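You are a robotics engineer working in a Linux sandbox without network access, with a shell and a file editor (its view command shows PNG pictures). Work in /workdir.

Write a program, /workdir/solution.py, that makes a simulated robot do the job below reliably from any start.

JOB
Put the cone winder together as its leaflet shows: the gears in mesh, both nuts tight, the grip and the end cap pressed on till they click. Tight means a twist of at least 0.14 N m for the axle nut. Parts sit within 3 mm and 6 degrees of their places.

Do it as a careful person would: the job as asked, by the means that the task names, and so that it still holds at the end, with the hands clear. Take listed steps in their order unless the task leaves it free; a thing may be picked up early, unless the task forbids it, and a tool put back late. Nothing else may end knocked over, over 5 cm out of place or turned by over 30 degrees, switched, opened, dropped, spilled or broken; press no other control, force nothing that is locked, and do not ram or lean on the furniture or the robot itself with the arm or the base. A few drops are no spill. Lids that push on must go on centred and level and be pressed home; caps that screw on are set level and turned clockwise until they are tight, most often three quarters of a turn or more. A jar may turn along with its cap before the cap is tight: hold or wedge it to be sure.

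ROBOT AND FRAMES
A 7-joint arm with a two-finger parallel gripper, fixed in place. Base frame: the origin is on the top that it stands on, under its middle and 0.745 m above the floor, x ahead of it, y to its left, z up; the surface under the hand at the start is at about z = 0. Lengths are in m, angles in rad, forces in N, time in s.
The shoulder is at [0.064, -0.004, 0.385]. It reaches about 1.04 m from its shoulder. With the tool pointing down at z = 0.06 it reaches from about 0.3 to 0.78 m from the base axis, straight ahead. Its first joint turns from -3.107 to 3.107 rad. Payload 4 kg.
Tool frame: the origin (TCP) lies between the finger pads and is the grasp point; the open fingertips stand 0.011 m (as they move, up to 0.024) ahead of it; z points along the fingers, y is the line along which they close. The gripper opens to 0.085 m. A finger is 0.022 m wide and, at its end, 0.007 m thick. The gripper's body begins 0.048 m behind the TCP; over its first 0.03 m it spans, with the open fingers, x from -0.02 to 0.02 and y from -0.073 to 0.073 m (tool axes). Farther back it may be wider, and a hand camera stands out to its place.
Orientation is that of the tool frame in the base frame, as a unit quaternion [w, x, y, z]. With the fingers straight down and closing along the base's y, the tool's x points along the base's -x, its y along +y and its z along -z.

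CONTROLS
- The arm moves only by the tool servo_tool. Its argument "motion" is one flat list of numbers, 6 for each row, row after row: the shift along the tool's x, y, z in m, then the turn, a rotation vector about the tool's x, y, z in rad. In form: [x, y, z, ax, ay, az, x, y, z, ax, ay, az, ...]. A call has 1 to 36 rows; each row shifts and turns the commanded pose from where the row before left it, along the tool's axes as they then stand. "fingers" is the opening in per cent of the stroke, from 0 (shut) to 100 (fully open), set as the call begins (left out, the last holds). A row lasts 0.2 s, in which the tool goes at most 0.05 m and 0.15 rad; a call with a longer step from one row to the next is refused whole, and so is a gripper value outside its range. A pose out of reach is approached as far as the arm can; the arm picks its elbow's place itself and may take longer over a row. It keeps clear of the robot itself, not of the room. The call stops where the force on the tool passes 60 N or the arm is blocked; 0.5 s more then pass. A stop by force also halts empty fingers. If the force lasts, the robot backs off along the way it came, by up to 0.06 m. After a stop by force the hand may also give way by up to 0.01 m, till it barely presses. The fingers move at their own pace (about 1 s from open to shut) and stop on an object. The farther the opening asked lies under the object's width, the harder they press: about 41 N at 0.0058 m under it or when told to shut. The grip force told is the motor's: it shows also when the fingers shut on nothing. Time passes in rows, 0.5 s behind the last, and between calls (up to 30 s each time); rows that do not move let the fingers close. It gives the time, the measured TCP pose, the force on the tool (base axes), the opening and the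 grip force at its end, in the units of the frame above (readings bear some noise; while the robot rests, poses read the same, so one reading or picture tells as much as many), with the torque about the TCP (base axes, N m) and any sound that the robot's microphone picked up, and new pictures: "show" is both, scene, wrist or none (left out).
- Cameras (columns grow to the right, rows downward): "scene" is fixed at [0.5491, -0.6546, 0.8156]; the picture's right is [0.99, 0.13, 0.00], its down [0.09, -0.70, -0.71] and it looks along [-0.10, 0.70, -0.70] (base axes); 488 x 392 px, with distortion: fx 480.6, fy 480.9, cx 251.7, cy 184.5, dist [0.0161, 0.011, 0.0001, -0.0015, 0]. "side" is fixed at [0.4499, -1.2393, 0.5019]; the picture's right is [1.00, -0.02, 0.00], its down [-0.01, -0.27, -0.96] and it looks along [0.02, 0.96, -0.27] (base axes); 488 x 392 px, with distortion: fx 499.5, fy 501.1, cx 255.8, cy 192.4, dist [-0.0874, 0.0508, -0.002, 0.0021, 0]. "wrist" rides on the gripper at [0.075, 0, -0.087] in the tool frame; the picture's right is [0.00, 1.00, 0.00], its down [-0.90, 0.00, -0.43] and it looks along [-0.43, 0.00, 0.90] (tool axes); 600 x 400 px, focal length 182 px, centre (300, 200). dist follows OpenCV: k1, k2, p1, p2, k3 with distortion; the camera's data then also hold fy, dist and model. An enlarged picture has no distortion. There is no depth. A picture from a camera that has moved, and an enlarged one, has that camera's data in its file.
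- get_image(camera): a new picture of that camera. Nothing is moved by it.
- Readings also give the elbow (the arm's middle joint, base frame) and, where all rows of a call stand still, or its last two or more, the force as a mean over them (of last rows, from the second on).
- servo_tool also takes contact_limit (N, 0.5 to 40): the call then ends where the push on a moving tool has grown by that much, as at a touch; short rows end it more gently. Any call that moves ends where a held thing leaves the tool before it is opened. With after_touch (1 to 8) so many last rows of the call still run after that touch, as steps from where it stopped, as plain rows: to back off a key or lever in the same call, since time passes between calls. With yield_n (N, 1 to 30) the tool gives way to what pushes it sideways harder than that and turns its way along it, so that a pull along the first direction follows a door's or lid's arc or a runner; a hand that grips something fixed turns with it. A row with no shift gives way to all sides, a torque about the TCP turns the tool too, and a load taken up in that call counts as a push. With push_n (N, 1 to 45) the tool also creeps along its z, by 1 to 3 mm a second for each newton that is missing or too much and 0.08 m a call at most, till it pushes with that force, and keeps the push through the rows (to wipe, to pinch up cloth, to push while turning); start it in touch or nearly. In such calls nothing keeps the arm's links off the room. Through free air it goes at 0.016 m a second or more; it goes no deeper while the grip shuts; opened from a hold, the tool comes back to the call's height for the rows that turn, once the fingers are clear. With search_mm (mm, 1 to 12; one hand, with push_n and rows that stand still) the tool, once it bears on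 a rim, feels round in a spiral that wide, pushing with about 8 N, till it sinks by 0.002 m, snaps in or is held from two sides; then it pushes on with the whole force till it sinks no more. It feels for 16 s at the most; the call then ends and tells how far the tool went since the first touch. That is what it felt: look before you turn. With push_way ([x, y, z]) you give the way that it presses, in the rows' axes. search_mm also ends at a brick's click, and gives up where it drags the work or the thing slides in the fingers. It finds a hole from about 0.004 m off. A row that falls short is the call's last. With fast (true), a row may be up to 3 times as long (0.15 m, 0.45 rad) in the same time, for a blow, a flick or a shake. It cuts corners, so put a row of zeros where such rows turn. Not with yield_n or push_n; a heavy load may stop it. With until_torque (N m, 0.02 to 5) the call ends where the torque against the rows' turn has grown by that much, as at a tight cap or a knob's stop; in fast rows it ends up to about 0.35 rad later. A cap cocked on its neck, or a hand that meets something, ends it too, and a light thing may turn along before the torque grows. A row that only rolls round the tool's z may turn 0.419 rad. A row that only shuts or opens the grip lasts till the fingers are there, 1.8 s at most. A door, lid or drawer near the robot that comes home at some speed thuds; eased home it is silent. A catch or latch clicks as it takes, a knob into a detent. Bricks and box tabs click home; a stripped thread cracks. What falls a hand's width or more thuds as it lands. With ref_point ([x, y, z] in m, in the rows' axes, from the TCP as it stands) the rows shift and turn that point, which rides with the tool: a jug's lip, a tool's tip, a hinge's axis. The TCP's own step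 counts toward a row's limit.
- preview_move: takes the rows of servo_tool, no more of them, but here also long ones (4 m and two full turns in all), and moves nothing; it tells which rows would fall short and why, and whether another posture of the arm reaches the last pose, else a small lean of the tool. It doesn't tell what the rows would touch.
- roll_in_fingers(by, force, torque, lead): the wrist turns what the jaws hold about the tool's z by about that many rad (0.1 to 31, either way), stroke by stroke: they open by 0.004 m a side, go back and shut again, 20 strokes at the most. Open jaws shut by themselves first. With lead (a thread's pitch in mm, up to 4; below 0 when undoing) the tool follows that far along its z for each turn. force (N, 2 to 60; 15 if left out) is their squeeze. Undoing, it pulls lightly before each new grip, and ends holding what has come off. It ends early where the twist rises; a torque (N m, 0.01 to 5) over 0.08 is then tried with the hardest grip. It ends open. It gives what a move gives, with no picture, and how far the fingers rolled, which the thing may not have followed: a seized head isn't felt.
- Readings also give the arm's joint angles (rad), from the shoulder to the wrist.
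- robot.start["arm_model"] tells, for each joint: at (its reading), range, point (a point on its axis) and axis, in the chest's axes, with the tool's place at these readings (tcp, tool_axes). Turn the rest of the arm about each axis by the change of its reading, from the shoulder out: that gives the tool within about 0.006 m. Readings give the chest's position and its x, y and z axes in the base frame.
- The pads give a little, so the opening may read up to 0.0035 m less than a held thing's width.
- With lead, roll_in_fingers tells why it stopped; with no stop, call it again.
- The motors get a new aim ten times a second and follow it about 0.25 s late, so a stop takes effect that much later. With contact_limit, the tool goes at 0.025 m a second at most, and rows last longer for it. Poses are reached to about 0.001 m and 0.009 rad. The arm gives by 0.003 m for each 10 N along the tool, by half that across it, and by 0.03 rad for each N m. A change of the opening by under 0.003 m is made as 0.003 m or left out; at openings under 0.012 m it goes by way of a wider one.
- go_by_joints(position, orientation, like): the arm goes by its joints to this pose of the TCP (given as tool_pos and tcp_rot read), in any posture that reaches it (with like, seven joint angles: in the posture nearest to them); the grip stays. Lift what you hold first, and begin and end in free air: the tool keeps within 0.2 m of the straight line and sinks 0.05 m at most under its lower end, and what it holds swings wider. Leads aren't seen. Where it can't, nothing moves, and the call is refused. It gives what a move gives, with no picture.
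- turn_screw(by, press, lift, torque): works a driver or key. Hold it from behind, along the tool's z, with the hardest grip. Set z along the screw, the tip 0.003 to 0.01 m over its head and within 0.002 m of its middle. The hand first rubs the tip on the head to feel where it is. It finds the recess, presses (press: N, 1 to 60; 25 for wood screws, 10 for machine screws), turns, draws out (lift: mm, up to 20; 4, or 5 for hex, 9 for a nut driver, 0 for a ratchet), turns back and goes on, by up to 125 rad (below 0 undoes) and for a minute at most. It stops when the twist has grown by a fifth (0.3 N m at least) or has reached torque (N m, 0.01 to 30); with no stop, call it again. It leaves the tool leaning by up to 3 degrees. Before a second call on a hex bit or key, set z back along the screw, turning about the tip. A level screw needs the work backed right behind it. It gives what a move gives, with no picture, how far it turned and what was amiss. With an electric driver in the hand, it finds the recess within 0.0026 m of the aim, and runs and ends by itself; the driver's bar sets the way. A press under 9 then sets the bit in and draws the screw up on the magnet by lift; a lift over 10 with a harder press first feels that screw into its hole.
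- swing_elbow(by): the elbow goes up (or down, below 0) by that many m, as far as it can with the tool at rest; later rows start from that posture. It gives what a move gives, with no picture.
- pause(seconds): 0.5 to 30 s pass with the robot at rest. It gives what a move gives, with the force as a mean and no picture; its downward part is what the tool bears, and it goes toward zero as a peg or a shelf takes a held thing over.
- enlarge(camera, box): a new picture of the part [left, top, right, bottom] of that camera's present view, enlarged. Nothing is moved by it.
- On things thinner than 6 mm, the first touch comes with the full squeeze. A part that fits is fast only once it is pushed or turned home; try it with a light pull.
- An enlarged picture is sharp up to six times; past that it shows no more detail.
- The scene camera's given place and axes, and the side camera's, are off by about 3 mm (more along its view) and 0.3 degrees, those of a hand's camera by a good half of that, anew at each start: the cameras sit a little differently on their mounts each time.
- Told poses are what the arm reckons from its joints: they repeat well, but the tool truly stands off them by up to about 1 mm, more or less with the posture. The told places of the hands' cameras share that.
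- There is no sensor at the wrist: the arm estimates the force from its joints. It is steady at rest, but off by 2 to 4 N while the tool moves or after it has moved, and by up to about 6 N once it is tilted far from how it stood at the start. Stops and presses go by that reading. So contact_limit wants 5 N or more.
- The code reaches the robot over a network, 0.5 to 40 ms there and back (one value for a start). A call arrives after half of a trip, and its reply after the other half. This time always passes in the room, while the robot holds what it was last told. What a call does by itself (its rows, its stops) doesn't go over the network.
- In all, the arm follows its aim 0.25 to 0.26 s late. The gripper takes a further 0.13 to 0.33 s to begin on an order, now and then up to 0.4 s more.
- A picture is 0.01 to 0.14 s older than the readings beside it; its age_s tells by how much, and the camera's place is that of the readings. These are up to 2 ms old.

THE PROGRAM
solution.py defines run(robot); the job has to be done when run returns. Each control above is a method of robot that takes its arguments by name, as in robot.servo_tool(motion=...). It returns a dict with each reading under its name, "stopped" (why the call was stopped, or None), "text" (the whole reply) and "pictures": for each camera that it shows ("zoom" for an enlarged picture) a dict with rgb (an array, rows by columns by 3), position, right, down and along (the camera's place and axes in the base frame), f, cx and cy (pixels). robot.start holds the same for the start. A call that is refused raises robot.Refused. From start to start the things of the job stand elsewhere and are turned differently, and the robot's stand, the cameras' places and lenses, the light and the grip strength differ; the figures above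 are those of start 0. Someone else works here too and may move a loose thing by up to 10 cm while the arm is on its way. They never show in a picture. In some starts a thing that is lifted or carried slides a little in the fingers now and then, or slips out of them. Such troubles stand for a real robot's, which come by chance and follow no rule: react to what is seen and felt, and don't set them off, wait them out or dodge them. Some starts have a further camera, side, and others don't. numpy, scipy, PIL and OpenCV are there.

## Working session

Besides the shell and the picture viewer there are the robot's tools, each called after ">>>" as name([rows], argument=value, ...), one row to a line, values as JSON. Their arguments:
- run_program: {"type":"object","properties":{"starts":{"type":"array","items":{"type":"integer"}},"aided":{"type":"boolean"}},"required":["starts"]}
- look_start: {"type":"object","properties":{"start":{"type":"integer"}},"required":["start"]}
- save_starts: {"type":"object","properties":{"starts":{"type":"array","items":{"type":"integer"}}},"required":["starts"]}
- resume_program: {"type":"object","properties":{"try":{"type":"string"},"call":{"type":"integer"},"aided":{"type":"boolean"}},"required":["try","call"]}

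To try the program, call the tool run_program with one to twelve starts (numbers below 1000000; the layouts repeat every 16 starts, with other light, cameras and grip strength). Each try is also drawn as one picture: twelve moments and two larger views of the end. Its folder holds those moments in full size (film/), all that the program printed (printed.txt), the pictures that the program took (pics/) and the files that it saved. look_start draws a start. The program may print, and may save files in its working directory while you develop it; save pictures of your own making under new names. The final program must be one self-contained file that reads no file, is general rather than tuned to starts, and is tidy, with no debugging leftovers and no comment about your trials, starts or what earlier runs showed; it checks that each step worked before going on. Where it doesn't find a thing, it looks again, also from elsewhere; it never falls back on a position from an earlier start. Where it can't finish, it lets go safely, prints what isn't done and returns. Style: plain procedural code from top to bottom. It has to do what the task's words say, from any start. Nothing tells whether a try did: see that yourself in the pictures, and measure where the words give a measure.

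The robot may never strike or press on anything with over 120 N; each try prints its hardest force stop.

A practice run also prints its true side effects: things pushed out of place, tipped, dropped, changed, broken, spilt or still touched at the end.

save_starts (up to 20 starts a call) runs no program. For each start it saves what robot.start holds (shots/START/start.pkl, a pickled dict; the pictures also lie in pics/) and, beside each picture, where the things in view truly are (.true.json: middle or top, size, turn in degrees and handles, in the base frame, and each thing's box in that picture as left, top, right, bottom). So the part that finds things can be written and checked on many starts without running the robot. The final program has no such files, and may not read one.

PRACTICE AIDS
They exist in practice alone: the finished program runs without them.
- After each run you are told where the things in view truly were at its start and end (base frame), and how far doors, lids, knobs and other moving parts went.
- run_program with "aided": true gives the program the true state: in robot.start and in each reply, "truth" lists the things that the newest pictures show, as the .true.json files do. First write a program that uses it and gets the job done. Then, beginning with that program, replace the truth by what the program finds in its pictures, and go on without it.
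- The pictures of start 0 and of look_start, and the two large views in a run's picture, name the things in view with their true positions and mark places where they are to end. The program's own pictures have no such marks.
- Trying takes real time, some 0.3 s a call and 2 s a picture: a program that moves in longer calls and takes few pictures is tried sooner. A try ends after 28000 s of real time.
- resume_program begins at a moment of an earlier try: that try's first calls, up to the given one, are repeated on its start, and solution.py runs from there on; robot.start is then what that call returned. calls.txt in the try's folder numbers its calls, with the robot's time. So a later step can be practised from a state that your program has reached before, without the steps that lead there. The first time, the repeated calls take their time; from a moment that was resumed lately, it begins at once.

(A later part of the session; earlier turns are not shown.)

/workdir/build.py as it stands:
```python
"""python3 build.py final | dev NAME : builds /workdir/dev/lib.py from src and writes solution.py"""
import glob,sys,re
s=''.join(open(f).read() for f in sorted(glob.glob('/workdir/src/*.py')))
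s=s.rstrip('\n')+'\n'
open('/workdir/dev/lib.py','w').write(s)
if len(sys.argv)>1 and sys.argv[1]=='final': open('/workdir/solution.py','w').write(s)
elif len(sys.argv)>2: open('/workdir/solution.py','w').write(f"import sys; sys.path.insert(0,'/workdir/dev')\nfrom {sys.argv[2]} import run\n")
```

```bash
cd /workdir && cat src/80*.py
```

```text
# ---------------------------------------------------------------- picking up and setting down

OPEN_BY, PAD = 0.014, 0.011  # how much wider than a part the fingers open; half a pad's width
TILTS = (0, -0.25, 0.25, -0.4, 0.4, -0.55, 0.55, -0.7, 0.7, 0.85, 1.0)
ALL_ROUND = np.radians(np.arange(0, 360, 6))


def has_fallen(part):
    return lean_of(part.T) > 0.7


def top_grasp(kind, T, yaw, tilt=0.0):
    """The hand's pose for holding a part from its top. A tilted hand takes a low part near the
    lower corner of its pads."""
    corner = np.clip(0.02 * tilt, -0.006, 0.006) * (kind.height - kind.reach < 0.012)
    height = kind.reach + (PAD - abs(corner)) * abs(np.sin(tilt)) * (kind.reach < 0.016)
    return T @ hand_pose((0, 0, height), yaw, tilt) @ pose((corner, 0, -fingertip(kind.width)))


def top_yaws(kind, tilt):
    """The fingers close on flats of the crank gear's hub, beside its pin, and beside the guide's eye."""
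    if kind is CRANK:
        return np.radians([-36, 0, 36, 144, 180, 216])
    if kind is GUIDE:
        return np.radians([90, 270] if abs(tilt) < 0.5 else [0, 90, 180, 270])
    return ALL_ROUND


def fallen_grasp(part, yaw, tilt):
    """The hand's pose for holding a fallen part by its waist."""
    corner = np.clip(0.005 * tilt, -0.003, 0.003)
    x, y, z = apply(part.T, (0, 0, part.kind.waist))
    z = max(z - 0.006, lowest(part) + 0.0025 + (PAD - abs(corner)) * abs(np.sin(tilt)))
    return hand_pose((x, y, z), yaw, tilt) @ pose((corner, 0, -fingertip(part.width)))


def way_down(part, grasp):
    """How the hand best puts down a part that it holds so: upright if it can, else on its side, else
    as it is. Gives a cost, and the hand's pose with the part over the origin."""
    kind, choices = part.kind, []
    body = hand_skin(part.width + OPEN_BY)
    square = spun(grasp, np.arctan2(-grasp[1, 0], grasp[1, 1]))
    for lean in (0, PI / 2, -PI / 2, PI) if abs(grasp[1, 2]) < 0.7 else ():
        choices.append((abs(lean), pose(turn=(0, lean, 0)) @ inv(square)))
    for cost, G in choices + [(4, hand_pose((0, 0, 0), 0))]:
        G = pose(-apply(G @ grasp, kind.middle)) @ G
        foot, finger = apply(G @ grasp, kind.skin)[:, 2].min(), apply(G, body)[:, 2].min() - 0.002
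        if cost == 4 or (foot - finger < 0.008 and -0.9 < np.arctan2(G[2, 0], -G[2, 2]) < 1.3):
            return cost, raised(G, -min(foot, finger))


def over(G, kind):
    """The hand's pose above G from where it looks before it goes down."""
    return raised(G, max(0.15 - G[2, 3], kind.height - kind.reach + 0.03))


def ranked(hands, part, worth=lambda G: 0.0):
    """Those of the hand's poses that it can reach and has room in, the best first. Poses like one
    that has failed before come last."""
    tree = obstacles(but=None if has_fallen(part) else part)
    body, found = hand_skin(part.width + OPEN_BY), []
    clutter = now.ground[now.map == CLUTTER]
    clutter = cKDTree(np.concatenate([np.zeros((1, 3)), *(clutter + (0, 0, z) for z in (0.01, 0.03, 0.05))]))
    for G in hands:
        if roughly_in_reach(G) and roughly_in_reach(raised(G, max(0, 0.19 - G[2, 3]))):
            points = apply(G, body)
            room = clearance(tree, points, 0.02)
            if room > 0.002 and points[:, 2].min() > 0.001:
                joints = rough_posture(G)
                near_base, stretched = max(0.0, joints[3] - 2.1), max(0.0, 0.75 - joints[3])
                failures = sum(apart(G, F) < 0.02 and norm(turn_of(G @ inv(F))) < 0.3 for F in now.failed)
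                merit = (50 * room + 500 * min(room, 0.006) + 60 * clearance(clutter, points, 0.02)
                         - (0.15 + 3 * near_base) * abs(joints[6]) - 4 * (near_base + stretched + failures))
                found.append((merit + worth(G), G))
    return [G for _, G in sorted(found, key=lambda choice: -choice[0])]


def grasps(part, seats):
    """The ways to take a loose part, the best first. A standing part is best taken straight down and
    so that it can be seated, a fallen one so that it can be stood up."""
    kind, T = part.kind, part.T
    if has_fallen(part):
        along = np.arctan2(T[1, 2], T[0, 2])
        yaws = ALL_ROUND if lean_of(T) > 2.9 else (along, along + PI)
        hands = [fallen_grasp(part, yaw, tilt) for tilt in TILTS for yaw in yaws]
        hands += [fallen_grasp(part, along + side * PI / 2, 0) for side in (-1, 1) if kind.height < part.width]
    else:
        hands = [top_grasp(kind, T, yaw, tilt) for tilt in TILTS for yaw in top_yaws(kind, tilt)]
    hands += [G @ pose((aside, 0, 0)) for G in hands if G[2, 2] < -0.99 for aside in (-0.006, 0.006)]
    tree, body = obstacles(but=part), hand_skin(part.width + OPEN_BY)

    def worth(G):
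        grasp = inv(G) @ T
        tilt, aside = PI - lean_of(grasp), abs(apply(grasp, (0, 0, kind.waist))[0])
        if has_fallen(part):
            return -4 * way_down(part, grasp)[0] - (PI - lean_of(G)) - 100 * aside
        if tilt > 0.1:
            return -2 - 3 * tilt
        if len(seats) > 2:
            return -300 * aside
        return -300 * aside + max((200 * clearance(tree, apply(H, body), 0.008) if roughly_in_reach(H) else -1.0
                                   for H in (seat @ inv(grasp) for seat in seats)), default=0.0)

    return ranked([G for G in hands if abs(G[2, 1]) < 0.27 and part.width < 0.07], part, worth)


def go_over(hands, kind):
    """Goes above the first of the hand's poses that the arm can get down to, and returns it."""
    tried = []
    for G in hands:
        if len(tried) < 6 and all(norm(turn_of(G @ inv(H))) > 0.14 or apart(G, H) > 0.03 for H in tried):
            tried.append(G)
            if travel(over(G, kind)) and would_reach(G):
                return G
    return None


def measure_loose(part):
    """Measures a loose part closely, with all around it. False if it isn't where it was."""
    kind, spin = part.kind, 0.1 * (part.kind.repeats > 0)
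    take_stock(snap(part.T[:3, 3], 0.26))
    if part.on_table:
        there = [other for other in loose_parts(kind) if apart(other.T, part.T) < 0.012]
        if not there:
            return False
        now.parts = [part if other is there[0] else other for other in now.parts]
        part.T, spread = there[0].T, [0.003, 0.003, 0, 0, 0, spin]
    else:
        spread = [0.002, 0.002, 0, 0, 0, spin * (not has_fallen(part))]
    picture, covers = close_up(part), near_covers(part.T[:3, 3], part)
    T = best_of(kind.model, spins(kind, part.T) if part.on_table else [part.T], picture, 16, covers)[0]
    part.T, score, _ = fit(kind.model, T, [picture], spread, covers)
    if kind is CRANK:
        part.T = by_crank_pin(part.T, picture)
    if kind is COLLAR and part.on_table and fit(NUT.model, T, [picture], spread, covers)[1] > score:
        part.kind, part.width = NUT, NUT.width  # a nut that shines looks white
    elif score < 0.5 * kind.shows:
        mislay(part)
    return score > 0.5 * kind.shows and part.kind is kind


def width_between_pads(part, G):
    x, y, z = apply(inv(G) @ part.T, part.kind.model.points).T
    between = (np.abs(x) < PAD) & (z > -0.012) & (z < fingertip(part.width))
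    return np.ptp(y[between]) if has_fallen(part) and between.any() else part.width


def pick_up(part, seats=()):
    """Takes a loose part. True if it is in the fingers."""
    kind = part.kind
    set_fingers(part.width + OPEN_BY)
    hands = grasps(part, seats)
    if not (hands and travel(over(hands[0], kind)) or look_down(part.T[:3, 3])):
        return False
    G = go_over(grasps(part, seats), kind) if measure_loose(part) else None
    if G is None:
        return False
    if move(raised(G, kind.height - kind.reach + 0.012)) and (feel_to(G, 10) or feel_to(G, 6)):
        width = width_between_pads(part, G)
        set_fingers(width - kind.squeeze)
        if holds() and abs(now.reading["finger_gap"] - width) < 0.004:
            now.held, now.grasp = part, inv(tool()) @ part.T
            now.grasp[1, 3] -= apply(now.grasp, kind.middle)[1]
            part.on_table, part.width = False, width
            measure_held(slid=False)
            move(raised(now.aim, 0.05), 0.015)
            return True
        set_fingers(part.width + OPEN_BY)
        mislay(part)
    now.failed.append(G)
    move(over(G, kind))
    return False


def measure_held(slid=True):
    """Measures how the part sits in the fingers, in which it may have slid or swung. True if it shows well."""
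    part, kind = now.held, now.held.kind
    part.T = tool() @ now.grasp
    picture = close_up(part)
    pads = tool() @ pose(apply(now.grasp, (0, 0, kind.waist)))
    tapered = kind in (GRIP, SPINDLE, CONE)
    spread = [0.001 - 0.0008 * slid, 0.001, 0.003 * slid, 0.03 if tapered else 0.003, 0.03, 0.03 * (kind.repeats > 0)]

    def likeliest(poses):
        return max(poses, key=lambda T: best_shift(picture, outline(kind.model, T, picture), 6)[0])

    def swung(T, turn):
        return pads @ pose(turn=turn) @ inv(pads) @ T

    def in_step(T):
        return likeliest(spins(kind, T)) if kind.repeats > 2 else T

    T, score, _ = fit(kind.model, in_step(part.T), [picture], spread, search=12, frame=pads)
    if slid:
        U = in_step(likeliest([raised(part.T, -slide) for slide in np.arange(-0.004, 0.02, 0.002)]))
        U = likeliest([swung(U, (0, pitch, 0)) for pitch in np.arange(-0.48, 0.5, 0.06)])
        U = likeliest([swung(U, (roll * tapered, 0, 0)) for roll in np.arange(-0.16, 0.17, 0.04)])
        U, other_score, _ = fit(kind.model, U, [picture], spread, search=12, frame=pads)
        T, score = (U, other_score) if other_score > score + 0.05 else (T, score)
    part.score = score
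    if score > 0.5 * kind.shows:
        part.T, now.grasp = T, inv(tool()) @ T
    return score > 0.5 * kind.shows


def let_go():
    """Opens the fingers and takes them up, clear of the part."""
    part, now.held = now.held, None
    set_fingers(part.width + OPEN_BY - 0.002)
    move(over(now.aim, part.kind))


def free_spots(kind):
    """Bare places on the table, well in reach and with room round them, each with its merit."""
    distance = norm((now.ground - SHOULDER)[..., :2], axis=-1)
    room = cv2.distanceTransform(np.uint8(now.map == BARE), cv2.DIST_L2, 5) * CELL
    room = np.minimum(room, gaps(obstacles(), now.ground + (0, 0, 0.01), 0.2)) - kind.radius
    merit = 40 * np.minimum(room, 0.07) - 15 * np.abs(distance - 0.49) - 100 * ~(now.tabletop & (room > 0.02))
    spots = []
    while len(spots) < 14 and merit.max() > -50:
        cell = np.unravel_index(np.argmax(merit), merit.shape)
        spots.append((now.ground[cell], merit[cell]))
        merit[norm(now.ground - now.ground[cell], axis=-1) < 0.05] = -100
    return spots


def set_down():
    """Puts the held part on a free spot of the table, upright if the hand can turn so far."""
    part, kind = now.held, now.held.kind
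    measure_held()
    for _ in range(4):
        spots, down = free_spots(kind), way_down(part, now.grasp)[1]

        def spot_of(G):
            return min(spots, key=lambda spot: norm(spot[0] - apply(G @ now.grasp, kind.middle)))

        hands = [level(spot, yaw) @ down for spot, _ in spots for yaw in ALL_ROUND[::2]]
        G = go_over(ranked(hands, part, lambda G: spot_of(G)[1] - 2 * abs(rough_posture(G)[6])), kind)
        if G is None:
            continue
        spot = spot_of(G)[0]
        take_stock(snap(spot, 0.26))
        measure_held()
        G = level(spot, yaw_of(G) - yaw_of(way_down(part, now.grasp)[1])) @ way_down(part, now.grasp)[1]
        if clearance(obstacles(), apply(G @ now.grasp, kind.skin), 0.02) > 0.01 and would_reach(G):
            move(raised(G, 0.025))
            feel_to(raised(G, -0.002), 6)
            let_go()
            mislay(part)
            return
        now.failed.append(G)
    raise RuntimeError(f"there is no room to put the {kind.name} down")


def make_room(part):
    """Moves the nearest loose part away from one that the hand can't get at."""
    others = [other for other in now.parts if other is not part and not other.fitted]
    other = min(others, key=lambda other: apart(other.T, part.T), default=None)
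    if other and apart(other.T, part.T) < other.kind.radius + 0.08 and pick_up(other):
        set_down()
```

```bash
cd /workdir && cat src/85*.py src/90*.py; cat dev/full.py dev/drops.py l.sh st.py
```

```text
# ---------------------------------------------------------------- fitting parts to their pins

def on_board(at, height, yaw=0.0):
    return now.board @ level(np.r_[at, height] * MM, yaw)


def seats_for(step):
    """The poses in which a step's part may end. A gear's teeth fall between those of the gear before it."""
    kind, seat = step.kind, on_board(step.pin, step.seat)
    if kind is CRANK:
        return [seat]
    if kind is GUIDE:
        return [seat, spun(seat, PI)]
    if kind is IDLER or kind is SPINDLE:
        gear_before = of_kind(step.after)[0]
        turn = PI + (PI - step.after.repeats * yaw_of(inv(now.board) @ gear_before.T)) / kind.repeats
        return [spun(seat, turn + tooth * 2 * PI / kind.repeats) for tooth in range(kind.repeats)]
    if kind is GRIP:
        seat = level(apply(of_kind(CRANK)[0].T, np.r_[step.pin, 0] * MM) * (1, 1, 0) + (0, 0, step.seat * MM))
    return [spun(seat, yaw) for yaw in ALL_ROUND]


def above_seat(part, step):
    """How far a part stands above its seat; infinite if it is not on its pin."""
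    seat = seats_for(step)[0]
    return (part.T - seat)[2, 3] if apart(part.T, seat) < 0.005 and lean_of(part.T) < 0.15 else np.inf


def pin_shift(step, top):
    """How far the top of a step's pin stands from where it is thought to be."""
    base = of_kind(step.after)[0] if step.kind in (GRIP, CONE) else None
    model = PIN_ON_CRANK_MODEL if step.kind is GRIP else base.kind.model if base else BOARD_MODEL
    T, picture = base.T if base else now.board, snap(top - (0, 0, 0.008), 0.06)
    seen, score, _ = fit(model, T, [picture], [0.001, 0.001, 0.0002], near_covers(top, base), search=8)
    return pose((seen - T)[:3, 3] * (score > 0.3))


def stand_back(G):
    """A pose behind G from which the camera sees past the held part, as low as is clear."""
    kind, tree = now.held.kind, obstacles()
    body = np.r_[hand_skin(kind.width), apply(now.grasp, kind.skin)]
    way = [G @ pose((-back, 0, 0)) for back in np.linspace(0, kind.radius + 0.02, 5)]
    swept = np.concatenate([apply(U, body) for U in way])
    clear = (lift for lift in np.arange(0, 0.1, 0.01) if clearance(tree, swept + (0, 0, lift), 0.008) >= 0.008)
    return raised(way[-1], next(clear, 0.1))


def find_mesh(seat):
    """While a gear's teeth stand on its neighbour's, lifts it, turns it a little and tries again."""
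    for step in (1, -1, 2, -2, 3, -3, 4, -4, 0):
        if not 0.003 < (now.held.T - seat)[2, 3] < 0.0145:
            return
        move(raised(now.aim, (seat - now.held.T)[2, 3] + 0.015), 0.005)
        G = spun(seat, step * 2 * PI / now.held.kind.repeats / 9) @ inv(now.grasp)
        move(raised(G, 0.015))
        feel_to(G, 6)


def lower_on(step):
    """Carries the held part to its pin and lowers it. True if it came down to its seat; if not,
    it is drawn off the pin again."""
    part, kind = now.held, now.held.kind
    hands = ranked([seat @ inv(now.grasp) for seat in seats_for(step)], part)
    if not hands:
        return False
    seat = hands[0] @ now.grasp
    clear = (step.top - step.seat) * MM
    back = stand_back(raised(hands[0], clear + 0.012))
    if not travel(raised(back, max(0.0, OVER_PARTS - (back @ now.grasp)[2, 3]))):
        return False
    take_stock(snap(seat[:3, 3], 0.26))
    move(stand_back(raised(hands[0], clear + 0.012)))
    seat = pin_shift(step, raised(seat, clear)[:3, 3]) @ seat
    if not measure_held() or lean_of(now.grasp) < PI - 0.2:
        return False
    G, meshes = seat @ inv(now.grasp), kind is IDLER or kind is SPINDLE
    move(raised(G, max(now.aim[2, 3] - G[2, 3], clear + 0.008)))
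    move(raised(G, clear + 0.003), 0.015)
    feel_to(G)
    if (part.T - seat)[2, 3] > kind.proud + 0.002:
        measure_held()
    if (part.T - seat)[2, 3] > (0.0135 if meshes else kind.proud + 0.002):
        servo([now.aim] * 2, push_n=10, search_mm=3)
    if meshes:
        find_mesh(seat)
    if (part.T - seat)[2, 3] < kind.proud + 0.004:
        return True
    move(raised(now.aim, max(0.0, step.top * MM + 0.015 - part.T[2, 3])), 0.01)
    return False


def measure_on_pin(part, seat):
    """Measures a part that is thought to be at a seat. True if it shows well there."""
    kind = part.kind
    part.T = level(seat[:3, 3], yaw_of(part.T))
    picture = close_up(part)
    covers = [(BOARD_MODEL, now.board), *near_covers(seat[:3, 3], part)]
    T = level(seat[:3, 3], yaw_of(best_of(kind.model, spins(kind, part.T), picture, 6, covers)[0]))
    spread = [0.0005, 0.0005, 0.003, 0, 0, 0.05 * (kind.repeats > 0)]
    T, score, _ = fit(kind.model, T, [picture], spread, covers, search=10)
    part.score = score
    if score > 0.5 * kind.shows:
        part.T = by_crank_pin(T, picture) if kind is CRANK else T
    return score > 0.5 * kind.shows


def measure_gear(kind):
    """Measures how a fitted gear is turned."""
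    step = next(step for step in STEPS if step.kind is kind)
    measure_on_pin(of_kind(kind)[0], on_board(step.pin, step.seat))


def check(part, step, proud=0.0):
    """Looks at a part that has been left on its pin. If it doesn't show there, it has to be looked for."""
    if part.kind is GRIP:
        measure_gear(CRANK)
    part.merit = 3.0
    if not measure_on_pin(part, raised(seats_for(step)[0], proud)):
        mislay(part)


def put_on(part, step):
    """Takes a loose part to its pin and leaves it there. A part that can't go there as it is held
    is put down, to be taken afresh. False if the hand could not get hold of it."""
    if step.after in (CRANK, IDLER):
        gear_top = raised(of_kind(step.after)[0].T, 0.13)[:3, 3]
        travel(hand_pose(gear_top, bearing_of(gear_top)))
        measure_gear(step.after)
    if not pick_up(part, seats_for(step)):
        return False
    if lean_of(now.grasp) > PI - 0.1 and lower_on(step):
        let_go()
        check(part, step, part.kind.proud)
    else:
        set_down()
    return True


def press_till_click(part, seat):
    """Presses on top of a part with the shut fingertips, harder and harder. True once it has clicked."""
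    top = raised(seat, part.kind.height)[:3, 3]
    set_fingers(0)
    G = go_over(ranked([hand_pose(top, yaw) @ pose((0, 0, -fingertip(0))) for yaw in ALL_ROUND], part), part.kind)
    if G is not None:
        move(raised(G, 0.012))
        feel_to(raised(G, -0.002), 6)
        for depth in np.arange(0.003, 0.0125, 0.0015):
            if not now.clicked and now.reading["wrist_force"][2] < 34:
                move(raised(G, -depth))
        move(raised(G, 0.05), 0.015)
    set_fingers(part.width + OPEN_BY)
    return now.clicked


def tighten(nut, seat):
    """Runs a nut down its thread with the fingers. True when it bears the full twist."""
    T, tight = raised(seat, np.clip((nut.T - seat)[2, 3], 0, NUT.proud)), False
    set_fingers(NUT.width + OPEN_BY)
    G = go_over(ranked([top_grasp(NUT, T, yaw) for yaw in ALL_ROUND], nut), NUT)
    if G is None:
        return False
    if move(raised(G, 0.02)) and feel_to(G):
        for _ in range(5):
            if not tight:
                note(now.robot.roll_in_fingers(by=25, force=15, torque=0.25, lead=1))
                now.aim, tight = tool(), "torque asked for" in (now.reading["stopped"] or "")
        set_fingers(NUT.width + OPEN_BY - 0.002)
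    move(over(now.aim, NUT))
    return tight


def install(step):
    """Carries out one step, looking each time at how far it has got: the part is put on its pin,
    made fast if it has to be, and seen to sit at its seat."""
    kind, fast, misses = step.kind, not step.kind.proud, 0
    now.clicked = False
    for _ in range(24):
        part = find(kind)
        height = above_seat(part, step)
        try:
            if fast and abs(height) < 0.0035:
                part.fitted = True
                return
            if kind.proud and height < kind.proud + 0.004:
                fast = (tighten if kind is NUT else press_till_click)(part, seats_for(step)[0])
                check(part, step)
            elif not put_on(part, step):
                misses += 1
                if misses % 3 == 0:
                    make_room(part)
        except Slipped:
            move(raised(now.aim, 0.03))
    raise RuntimeError(f"the {kind.name} could not be fitted")


# ---------------------------------------------------------------- the job

def step_of(name, kind, pin, seat, top, after=None):
    """A step of the leaflet: a part goes over a pin whose `top` is so many mm high, down to its `seat`.
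    Its place depends on the part that it comes `after`."""
    return SimpleNamespace(name=name, kind=kind, pin=pin, seat=seat, top=top, after=after)


STEPS = [
    step_of("collar on axle 1", COLLAR, AXLE_1, 18, 64.3),
    step_of("collar on axle 2", COLLAR, AXLE_2, 18, 64.3),
    step_of("collar on axle 3", COLLAR, AXLE_3, 18, 66.8),
    step_of("crank gear", CRANK, AXLE_1, 28, 64.3),
    step_of("idler gear", IDLER, AXLE_2, 28, 64.3, after=CRANK),
    step_of("nut on axle 1", NUT, AXLE_1, 52.5, 64.3),
    step_of("nut on axle 2", NUT, AXLE_2, 52.5, 64.3),
    step_of("grip", GRIP, CRANK_PIN, 40, 64, after=CRANK),
    step_of("spindle", SPINDLE, AXLE_3, 28, 66.8, after=IDLER),
    step_of("roller", ROLLER, ROLLER_PIN, 18, 51.7),
    step_of("end cap", CAP, ROLLER_PIN, 43.7, 51.7),
    step_of("yarn guide", GUIDE, DOWELS, 18, 30.5),
    step_of("cone", CONE, AXLE_3, 47.7, 127.2, after=SPINDLE),
]


def withdraw():
    """Puts down whatever the hand still holds, and takes it up, clear of everything."""
    try:
        if now.held:
            set_down()
    except (Slipped, RuntimeError):
        if now.held:
            feel_to(raised(now.aim, -lowest(now.held)), 6)
            let_go()
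    move(raised(now.aim, max(0.0, 0.25 - now.aim[2, 3])))


def begin(robot):
    now.robot, now.reading = robot, robot.start
    now.aim, now.held, now.clicked = tool(), None, False
    now.parts, now.mislaid, now.failed = [], [], []
    now.board = now.leaflet = pose((0, 0, -1))  # out of the way until they are found
    now.mount = inv(tool()) @ picture_from(robot.start["pictures"]["wrist"]).T


def run(robot):
    begin(robot)
    to_do = list(STEPS)
    try:
        now.board = find_board()
        survey()
        while to_do:
            install(to_do[0])
            to_do.pop(0)
        print("The cone winder is put together.")
    except (RuntimeError, robot.Refused) as trouble:
        print(f"Stopped: {trouble}. Not done: {', '.join(step.name for step in to_do)}.")
    withdraw()
from wrap import *
import lib,functools,traceback
def f3(v,k=1e3,n=1): return np.round(np.asarray(v)*k,n).tolist()
def brief(v):
    if isinstance(v,SimpleNamespace): return getattr(v,'name',None) or (v.kind.name if hasattr(v,'kind') else 'pic')
    if isinstance(v,np.ndarray) and v.shape==(4,4): return f"T{f3(v[:3,3])} yaw {np.degrees(yaw_of(v)):.1f} lean {np.degrees(lean_of(v)):.1f}"
    if isinstance(v,np.ndarray): return f3(v)
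    if isinstance(v,list): return f"[{len(v)}]"
    if isinstance(v,tuple): return tuple(brief(u) for u in v)
    if isinstance(v,(float,np.floating)): return round(float(v),4)
    return v
def truths(kind): return [t for t in (now.robot.truth or []) if NAMES.get(t['name']) is kind]
def true_of(part):
    c=truths(part.kind)
    if not c: return ''
    m=apply(part.T,(0,0,part.kind.height/2)); t=min(c,key=lambda t:norm(t['centre']-m))
    return f"TRUE-d {f3(t['centre']-m)} yaw {t['yaw']} tilt {t['tilt']}"
last=[None]
def traced(name,after=None):
    fn=getattr(lib,name)
    def w(*a,**k):
        b=(now.grasp.copy() if now.held else None,now.held,len(now.parts)); t=time.process_time()
        r=fn(*a,**k)
        log('##',now.robot.n,round(now.reading['clock']),name,*[brief(v) for v in a],'->',brief(r),*(after(a,r,b) if after else ()))
        return r
    setattr(lib,name,w)
_snap=lib.snap
def snap(*a): last[0]=_snap(*a); return last[0]
lib.snap=snap
def bare(p): p=SimpleNamespace(**vars(p)); p.slopes={}; return p
def state(): return dict(board=now.board,leaflet=now.leaflet,table=now.table,parts=[(p.kind.name,p.T,p.fitted,p.on_table) for p in now.parts],truth=now.robot.truth)
def shown(part,extra=None):
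    n=dump(draw(last[0],[(part.kind.model,part.T,())]))
    pickle.dump((part.kind.name,part.T,bare(last[0]),now.held is part,part.fitted,now.board,extra),open(f'dbg_{n:03d}.pkl','wb')); return 'dbg',n
def a_held(a,r,b):
    p=now.held; return 'score',round(p.score,2),'grasp',f3(now.grasp[:3,3]),'d',f3((now.grasp-b[0])[:3,3]),f3(turn_of(now.grasp@inv(b[0])),57.3),true_of(p),*shown(p,(b[0],p.width))
def a_lies(a,r,b):
    kind,pics,mid=a; p=part_of(kind,r[0],r[1],False)
    n=dump(np.hstack([draw(q,[(kind.model,r[0],())])[:,100:500] for q in pics]))
    pickle.dump((kind.name,[bare(q) for q in pics],mid,state()),open(f'lie_{n:03d}.pkl','wb'))
    return 'low',f3(lowest(p)),true_of(p),'dbg',n
_note=lib.note
def note(reading):
    p=now.held
    try: _note(reading)
    except Slipped:
        log('## LOST',now.robot.n,p.kind.name,brief(tool()),'board',f3(apply(inv(now.board),tool()[:3,3]))); print('LOST',now.robot.n,p.kind.name,f3(tool()[2,3]))
        raise
lib.note=note
traced('find_board'); traced('survey',lambda a,r,b:[p.kind.name[:4] for p in now.parts]); traced('find',lambda a,r,b:(brief(r.T),)); traced('go_over'); traced('pick_up'); traced('set_down'); traced('pin_shift')
traced('lower_on',lambda a,r,b:('left',f3(b[1].T[2,3]-a[0].seat*MM))); traced('tighten'); traced('press_till_click'); traced('mislay'); traced('make_room'); traced('how_it_lies',a_lies)
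traced('inspect',lambda a,r,b:('added' if len(now.parts)>b[2] else 'no',))
traced('measure_loose',lambda a,r,b:(brief(a[0].T),true_of(a[0]),*shown(a[0])))
traced('measure_held',a_held)
traced('measure_on_pin',lambda a,r,b:('score',round(a[0].score,2),f3((a[0].T-a[1])[:3,3]),round(np.degrees(yaw_of(inv(now.board)@a[0].T)),1),true_of(a[0]),*shown(a[0])))
def run(robot):
    t=time.time()
    try: lib.run(Logged(robot))
    except Exception: print(traceback.format_exc()[-900:])
    print('calls',now.robot.n,'sim',now.reading['clock'],'real',round(time.time()-t))
from full import *
import full
def one(kind,rng):
    part=lib.find(kind)
    if not lib.pick_up(part): return 'nopick'
    for _ in range(30):
        at=(rng.uniform(-.2,.2),rng.uniform(-.2,.08),0); P=apply(now.board,at)
        tilt=rng.choice([0,0,.5,.9,-.5]); G=hand_pose(P+(0,0,rng.uniform(.15,.22)),bearing_of(P)+rng.uniform(-.5,.5),tilt)
        if roughly_in_reach(G) and posture(G) is not None and lib.travel(G): break
    now.held=None; set_fingers(part.width+.02); servo([now.aim]*4); lib.mislay(part)
    now.robot.get_image(camera='scene')
    tr=[(f3(apply(inv(now.board),t['centre']),n=0),t['tilt']) for t in truths(kind)]
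    log('## DROPPED',kind.name,tr); out=str(min(tr,key=lambda t:norm(np.array(t[0])[:2]/1e3-at[:2]),default=None))
    for k in range(7):
        try:
            part=lib.find(kind)
            if lean_of(part.T)<.01 and abs(part.T[2,3])<.001: part.merit=1; return out+f' ok after {k} '+true_of(part)
            if lib.pick_up(part): lib.set_down()
        except Slipped: pass
    return out+' FAILED'
def run(robot):
    robot=Logged(robot); t=time.time(); lib.begin(robot); now.board=lib.find_board(); lib.survey()
    rng=np.random.default_rng(int(abs(now.board[0,3]*1e7))%100000)
    kinds=[KINDS[i] for i in rng.permutation(10)][:5]
    for kind in kinds:
        try: r=one(kind,rng)
        except Slipped: r='slip'
        except Exception as e: r=str(e) if isinstance(e,RuntimeError) else traceback.format_exc()[-600:]
        print(kind.name,robot.n,r); log('## RESULT',kind.name,r)
        if now.held: lib.withdraw()
    print('calls',now.robot.n,'sim',now.reading['clock'],'real',round(time.time()-t))
d=$(ls -d runs/$1*/ | tail -1); [ -n "$2" ] && d=$(ls -d runs/$1*_start$2/ | tail -1); grep '^##' $d/log.txt | cut -c4-${3:-210}
import sys,glob,re
for f in sorted(glob.glob(f'runs/{sys.argv[1]}*/log.txt')):
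    L=open(f).read().split('\n'); out=[]; kind=''
    for l in L:
        if l.startswith('## '):
            w=l.split()
            m=re.search(r'find (.*) \[',l)
            if m and w[3]=='find': kind=m.group(1)[:6]
            if 'LOST' in l or l.startswith('## true'): out.append(l[3:150])
            elif '-> False' in l or ('-> None' in l and 'survey' not in l and 'find_mesh' not in l): out.append(f'{w[1]}:{w[3]}({kind})=F')
            m=re.search(r'measure_held -> True score (\S+).* d \[(.*?)\] \[(.*?)\]',l)
            if m:
                d=eval(m.group(2)); r=eval(m.group(3))
                if max(map(abs,d))>1.6 or max(map(abs,r[:2]))>2.5 or abs(r[2])>4 or float(m.group(1))<.4: out.append(f'{w[1]}:held({kind}) {m.group(1)} {d} {r}')
            m=re.search(r'lower_on.* (\S+) -> (-?[\d.]+)$',l)
            if m and (float(m.group(2))>float(m.group(1)) or float(m.group(2))<-.002): out.append(f'{w[1]}:left({kind}) {m.group(2)}')
        elif 'search_mm' in l: out.append(f'{l.split()[0]}:search({kind})')
        elif 'REFUSED' in l: out.append(l[:120])
        elif 'stopped' in l and 'contact_limit' not in l and 'roll_in' not in l: out.append(l.split()[0]+':'+l[l.index('stopped'):][:90])
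    print(f.split('/')[1],'; '.join(out[:int(sys.argv[2]) if len(sys.argv)>2 else 14]))
```

```bash
cd /workdir && cat dev/wrap.py && python3 build.py dev full && cat solution.py
```

```text
import numpy as np, pickle, time, cv2, lib
from lib import *
from PIL import Image
NAMES={'white spacer collar':COLLAR,'large crank gear':CRANK,'dark idler gear':IDLER,'geared spindle':SPINDLE,'empty green card cone':CONE,'yarn guide':GUIDE,'blue tension roller':ROLLER,'axle nut':NUT,'red crank grip':GRIP,'black end cap':CAP}
def log(*a):
    with open('log.txt','a') as f: print(*a,file=f)
class Logged:
    def __init__(s,robot): s.r=robot; s.start=robot.start; s.Refused=robot.Refused; s.n=0; s.truth=robot.start.get('truth'); s.all=list(s.truth or [])
    def __getattr__(s,name):
        def call(**kw):
            show={k:(v if k not in('motion','position','orientation','like','box') else len(v)//6 if k=='motion' else '') for k,v in kw.items() if k not in('position','orientation','like','box')}
            try: r=getattr(s.r,name)(**kw)
            except s.Refused as e: log('REFUSED',name,show,e); raise
            s.n+=1
            if r.get('truth') is not None: s.truth=r['truth']
            skip=('chest','elbow','joints','tcp_rot','mean force','moment')
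            log(s.n,name,show,'' if name in('enlarge','get_image') else ' | '.join(l for l in r['text'].split('\n') if not l.startswith(skip)).replace('wrist_force','F').replace('finger_','').replace('gripper_force','grip').replace('joint angles','q').replace('tool_pos','p').replace('clock','t'))
            return r
        return call
def draw(pic,items,k=1):
    im=cv2.resize(pic.rgb,None,fx=k,fy=k,interpolation=cv2.INTER_CUBIC)
    for model,T,covers in items:
        for u in outline(model,T,pic,covers).uv: cv2.circle(im,tuple(int(round(v)) for v in ((u+.5)*k-.5)*8),5,(255,0,255),-1,cv2.LINE_AA,3)
    return im
count=[0]
def dump(im):
    count[0]+=1; Image.fromarray(im).save(f"dbg_{count[0]:03d}.jpg",quality=90); return count[0]
import sys; sys.path.insert(0,'/workdir/dev')
from full import run
```

>>> run_program(starts=[132,136,140,141], aided=true)

```text
start 132: the program ran to its end; ended at 2376 s after 1200 calls; force stops 0; side effects: none; picture: runs/029_start132/film.png
truly, at the start (base frame, m): white spacer collar middle [0.607, -0.017, 0.005], turned -114.0 degrees; white spacer collar middle [0.51, 0.098, 0.005], turned 131.0 degrees; white spacer collar middle [0.496, -0.336, 0.005], turned 117.0 degrees; large crank gear middle [0.339, -0.103, 0.018], turned 136.0 degrees; dark idler gear middle [0.366, 0.141, 0.012], turned 18.0 degrees; geared spindle middle [0.457, -0.208, 0.05], turned 23.0 degrees; empty green card cone middle [0.724, -0.179, 0.055], turned 22.0 degrees; yarn guide middle [0.893, -0.087, 0.053], turned 39.0 degrees; blue tension roller middle [0.428, -0.407, 0.012], turned -101.0 degrees; axle nut middle [0.444, 0.092, 0.007], turned 154.0 degrees; axle nut middle [0.466, -0.127, 0.007], turned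 39.0 degrees; red crank grip middle [0.227, -0.184, 0.024], turned -114.0 degrees; black end cap middle [0.685, -0.253, 0.007], turned 12.0 degrees
truly, at the end (base frame, m): white spacer collar middle [0.529, -0.077, 0.023], turned 3.0 degrees; white spacer collar middle [0.472, -0.019, 0.023], turned -112.0 degrees; white spacer collar middle [0.566, -0.113, 0.023], turned 122.0 degrees; large crank gear middle [0.472, -0.019, 0.046], turned -46.0 degrees; dark idler gear middle [0.529, -0.076, 0.04], turned -43.0 degrees; geared spindle middle [0.32, -0.302, 0.05], turned 2.0 degrees; empty green card cone middle [0.724, -0.179, 0.055], turned 22.0 degrees; yarn guide middle [0.893, -0.087, 0.053], turned 39.0 degrees; blue tension roller middle [0.428, -0.407, 0.012], turned -101.0 degrees; axle nut middle [0.529, -0.076, 0.059], turned 180.0 degrees; axle nut middle [0.472, -0.019, 0.059], turned -2.0 degrees; red crank grip middle [0.454, -0.292, 0.01], turned -96.0 degrees; black end cap middle [0.685, -0.253, 0.007], turned 12.0 degrees; dark swift arm middle [0.817, -0.301, 0.01], turned 45.0 degrees; pale swift arm middle [0.859, -0.343, 0.01], turned 45.0 degrees
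LOST 114 collar 160.0
Stopped: the grip could not be fitted. Not done: grip, spindle, roller, end cap, yarn guide, cone.
calls 1200 sim 2376.2 real 1630

start 136: the program ran to its end; ended at 2403 s after 1175 calls; force stops 0; side effects: none; picture: runs/029_start136/film.png
truly, at the start (base frame, m): white spacer collar middle [0.017, -0.315, 0.005], turned 51.0 degrees; white spacer collar middle [0.416, -0.49, 0.005], turned 17.0 degrees; white spacer collar middle [0.164, -0.604, 0.005], turned -148.0 degrees; large crank gear middle [0.282, -0.181, 0.018], turned -84.0 degrees; dark idler gear middle [0.408, -0.152, 0.012], turned 94.0 degrees; geared spindle middle [0.223, -0.522, 0.05], turned 37.0 degrees; empty green card cone middle [0.053, -0.555, 0.055], turned 95.0 degrees; yarn guide middle [0.416, -0.653, 0.053], turned -108.0 degrees; blue tension roller middle [0.215, -0.448, 0.012], turned 125.0 degrees; axle nut middle [0.176, -0.307, 0.007], turned -111.0 degrees; axle nut middle [0.189, -0.355, 0.007], turned -48.0 degrees; red crank grip middle [0.223, -0.604, 0.024], turned -155.0 degrees; black end cap middle [0.479, -0.665, 0.007], turned -5.0 degrees; cone winder leaflet middle [0.567, -0.424, 0.133], turned -89.0 degrees; shaft lever middle [0.5, -0.087, 0.006], turned -90.0 degrees; shaft lever middle [0.5, -0.043, 0.006], turned -90.0 degrees
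truly, at the end (base frame, m): white spacer collar middle [0.32, -0.479, 0.023], turned 103.0 degrees; white spacer collar middle [0.32, -0.428, 0.023], turned -6.0 degrees; large crank gear middle [0.32, -0.347, 0.046], turned -97.0 degrees; dark idler gear middle [0.32, -0.428, 0.04], turned 39.0 degrees; geared spindle middle [0.223, -0.522, 0.05], turned 37.0 degrees; empty green card cone middle [0.053, -0.555, 0.055], turned 95.0 degrees; yarn guide middle [0.416, -0.653, 0.053], turned -108.0 degrees; blue tension roller middle [0.215, -0.448, 0.012], turned 125.0 degrees; axle nut middle [0.32, -0.428, 0.059], turned -97.0 degrees; axle nut middle [0.32, -0.347, 0.059], turned -35.0 degrees; red crank grip middle [0.119, -0.461, 0.01], turned -161.0 degrees; black end cap middle [0.479, -0.665, 0.007], turned -5.0 degrees
LOST 112 collar 158.7
Stopped: the grip could not be fitted. Not done: grip, spindle, roller, end cap, yarn guide, cone.
calls 1175 sim 2403.1 real 1677

start 140: the program ran to its end; ended at 2938 s after 1617 calls; force stops 0; side effects: none; picture: runs/029_start140/film.png
truly, at the start (base frame, m): white spacer collar middle [0.417, 0.197, 0.005], turned 64.0 degrees; white spacer collar middle [0.58, 0.153, 0.005], turned 87.0 degrees; white spacer collar middle [0.494, 0.42, 0.005], turned 46.0 degrees; large crank gear middle [0.211, 0.276, 0.018], turned 6.0 degrees; dark idler gear middle [0.161, 0.444, 0.012], turned 23.0 degrees; geared spindle middle [0.633, 0.258, 0.05], turned -170.0 degrees; empty green card cone middle [0.528, 0.01, 0.055], turned -44.0 degrees; yarn guide middle [0.329, 0.43, 0.053], turned 166.0 degrees; blue tension roller middle [0.361, 0.109, 0.012], turned -17.0 degrees; axle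 nut middle [0.153, 0.526, 0.007], turned 75.0 degrees; axle nut middle [0.272, 0.048, 0.007], turned -36.0 degrees; red crank grip middle [0.365, 0.208, 0.024], turned -14.0 degrees; black end cap middle [0.552, 0.415, 0.007], turned -111.0 degrees; cone winder leaflet middle [0.435, 0.564, 0.133], turned 0.0 degrees
truly, at the end (base frame, m): white spacer collar middle [0.428, 0.32, 0.023], turned 89.0 degrees; white spacer collar middle [0.48, 0.32, 0.023], turned 107.0 degrees; white spacer collar middle [0.347, 0.32, 0.023], turned -176.0 degrees; large crank gear middle [0.347, 0.32, 0.046], turned 1.0 degrees; dark idler gear middle [0.428, 0.32, 0.04], turned -64.0 degrees; geared spindle middle [0.633, 0.258, 0.05], turned -170.0 degrees; empty green card cone middle [0.528, 0.01, 0.055], turned -44.0 degrees; yarn guide middle [0.329, 0.43, 0.053], turned 166.0 degrees; blue tension roller middle [0.361, 0.109, 0.012], turned -17.0 degrees; axle nut middle [0.347, 0.32, 0.059], turned -59.0 degrees; axle nut middle [0.428, 0.32, 0.059], turned -7.0 degrees; red crank grip middle [0.31, 0.319, 0.065], turned -137.0 degrees; black end cap middle [0.552, 0.415, 0.007], turned -111.0 degrees; cone winder leaflet middle [0.435, 0.564, 0.133], turned 0.0 degrees; shaft lever middle [0.087, 0.5, 0.006], turned 0.0 degrees; shaft lever middle [0.043, 0.5, 0.006], turned 0.0 degrees
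LOST 704 grip 179.7
Stopped: the grip could not be fitted. Not done: grip, spindle, roller, end cap, yarn guide, cone.
calls 1617 sim 2937.6 real 2102

start 141: the program ran to its end; ended at 1704 s after 852 calls; force stops 0; side effects: none; picture: runs/029_start141/film.png
truly, at the start (base frame, m): white spacer collar middle [0.401, 0.199, 0.005], turned -29.0 degrees; white spacer collar middle [0.316, 0.4, 0.005], turned -71.0 degrees; white spacer collar middle [0.255, 0.416, 0.005], turned -24.0 degrees; large crank gear middle [0.141, 0.367, 0.018], turned -12.0 degrees; dark idler gear middle [0.185, 0.235, 0.012], turned -49.0 degrees; geared spindle middle [0.622, 0.294, 0.05], turned -118.0 degrees; empty green card cone middle [0.549, 0.081, 0.055], turned 131.0 degrees; yarn guide middle [0.349, 0.167, 0.053], turned 150.0 degrees; blue tension roller middle [0.579, 0.426, 0.012], turned -135.0 degrees; axle nut middle [0.36, 0.425, 0.007], turned -103.0 degrees; axle nut middle [0.52, 0.427, 0.007], turned 78.0 degrees; red crank grip middle [0.39, 0.249, 0.024], turned -108.0 degrees; black end cap middle [0.631, 0.511, 0.007], turned -33.0 degrees; cone winder leaflet middle [0.385, 0.564, 0.133], turned 0.0 degrees
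truly, at the end (base frame, m): white spacer collar middle [0.429, 0.32, 0.023], turned 19.0 degrees; white spacer collar middle [0.297, 0.32, 0.023], turned 115.0 degrees; large crank gear middle [0.297, 0.32, 0.046], turned -2.0 degrees; dark idler gear middle [0.378, 0.32, 0.04], turned -99.0 degrees; geared spindle middle [0.622, 0.294, 0.05], turned -118.0 degrees; empty green card cone middle [0.549, 0.081, 0.055], turned 131.0 degrees; yarn guide middle [0.349, 0.167, 0.053], turned 150.0 degrees; blue tension roller middle [0.579, 0.426, 0.012], turned -135.0 degrees; axle nut middle [0.297, 0.32, 0.059], turned -11.0 degrees; axle nut middle [0.378, 0.32, 0.059], turned 84.0 degrees; red crank grip middle [0.441, 0.191, 0.024], turned 128.0 degrees; black end cap middle [0.631, 0.511, 0.007], turned -33.0 degrees; cone winder leaflet middle [0.385, 0.564, 0.133], turned 0.0 degrees; dark swift arm middle [0.74, 0.365, 0.01], turned 90.0 degrees
LOST 135 collar 157.4
Stopped: the grip was not found. Not done: grip, spindle, roller, end cap, yarn guide, cone.
calls 841 sim 1703.6 real 1245
```

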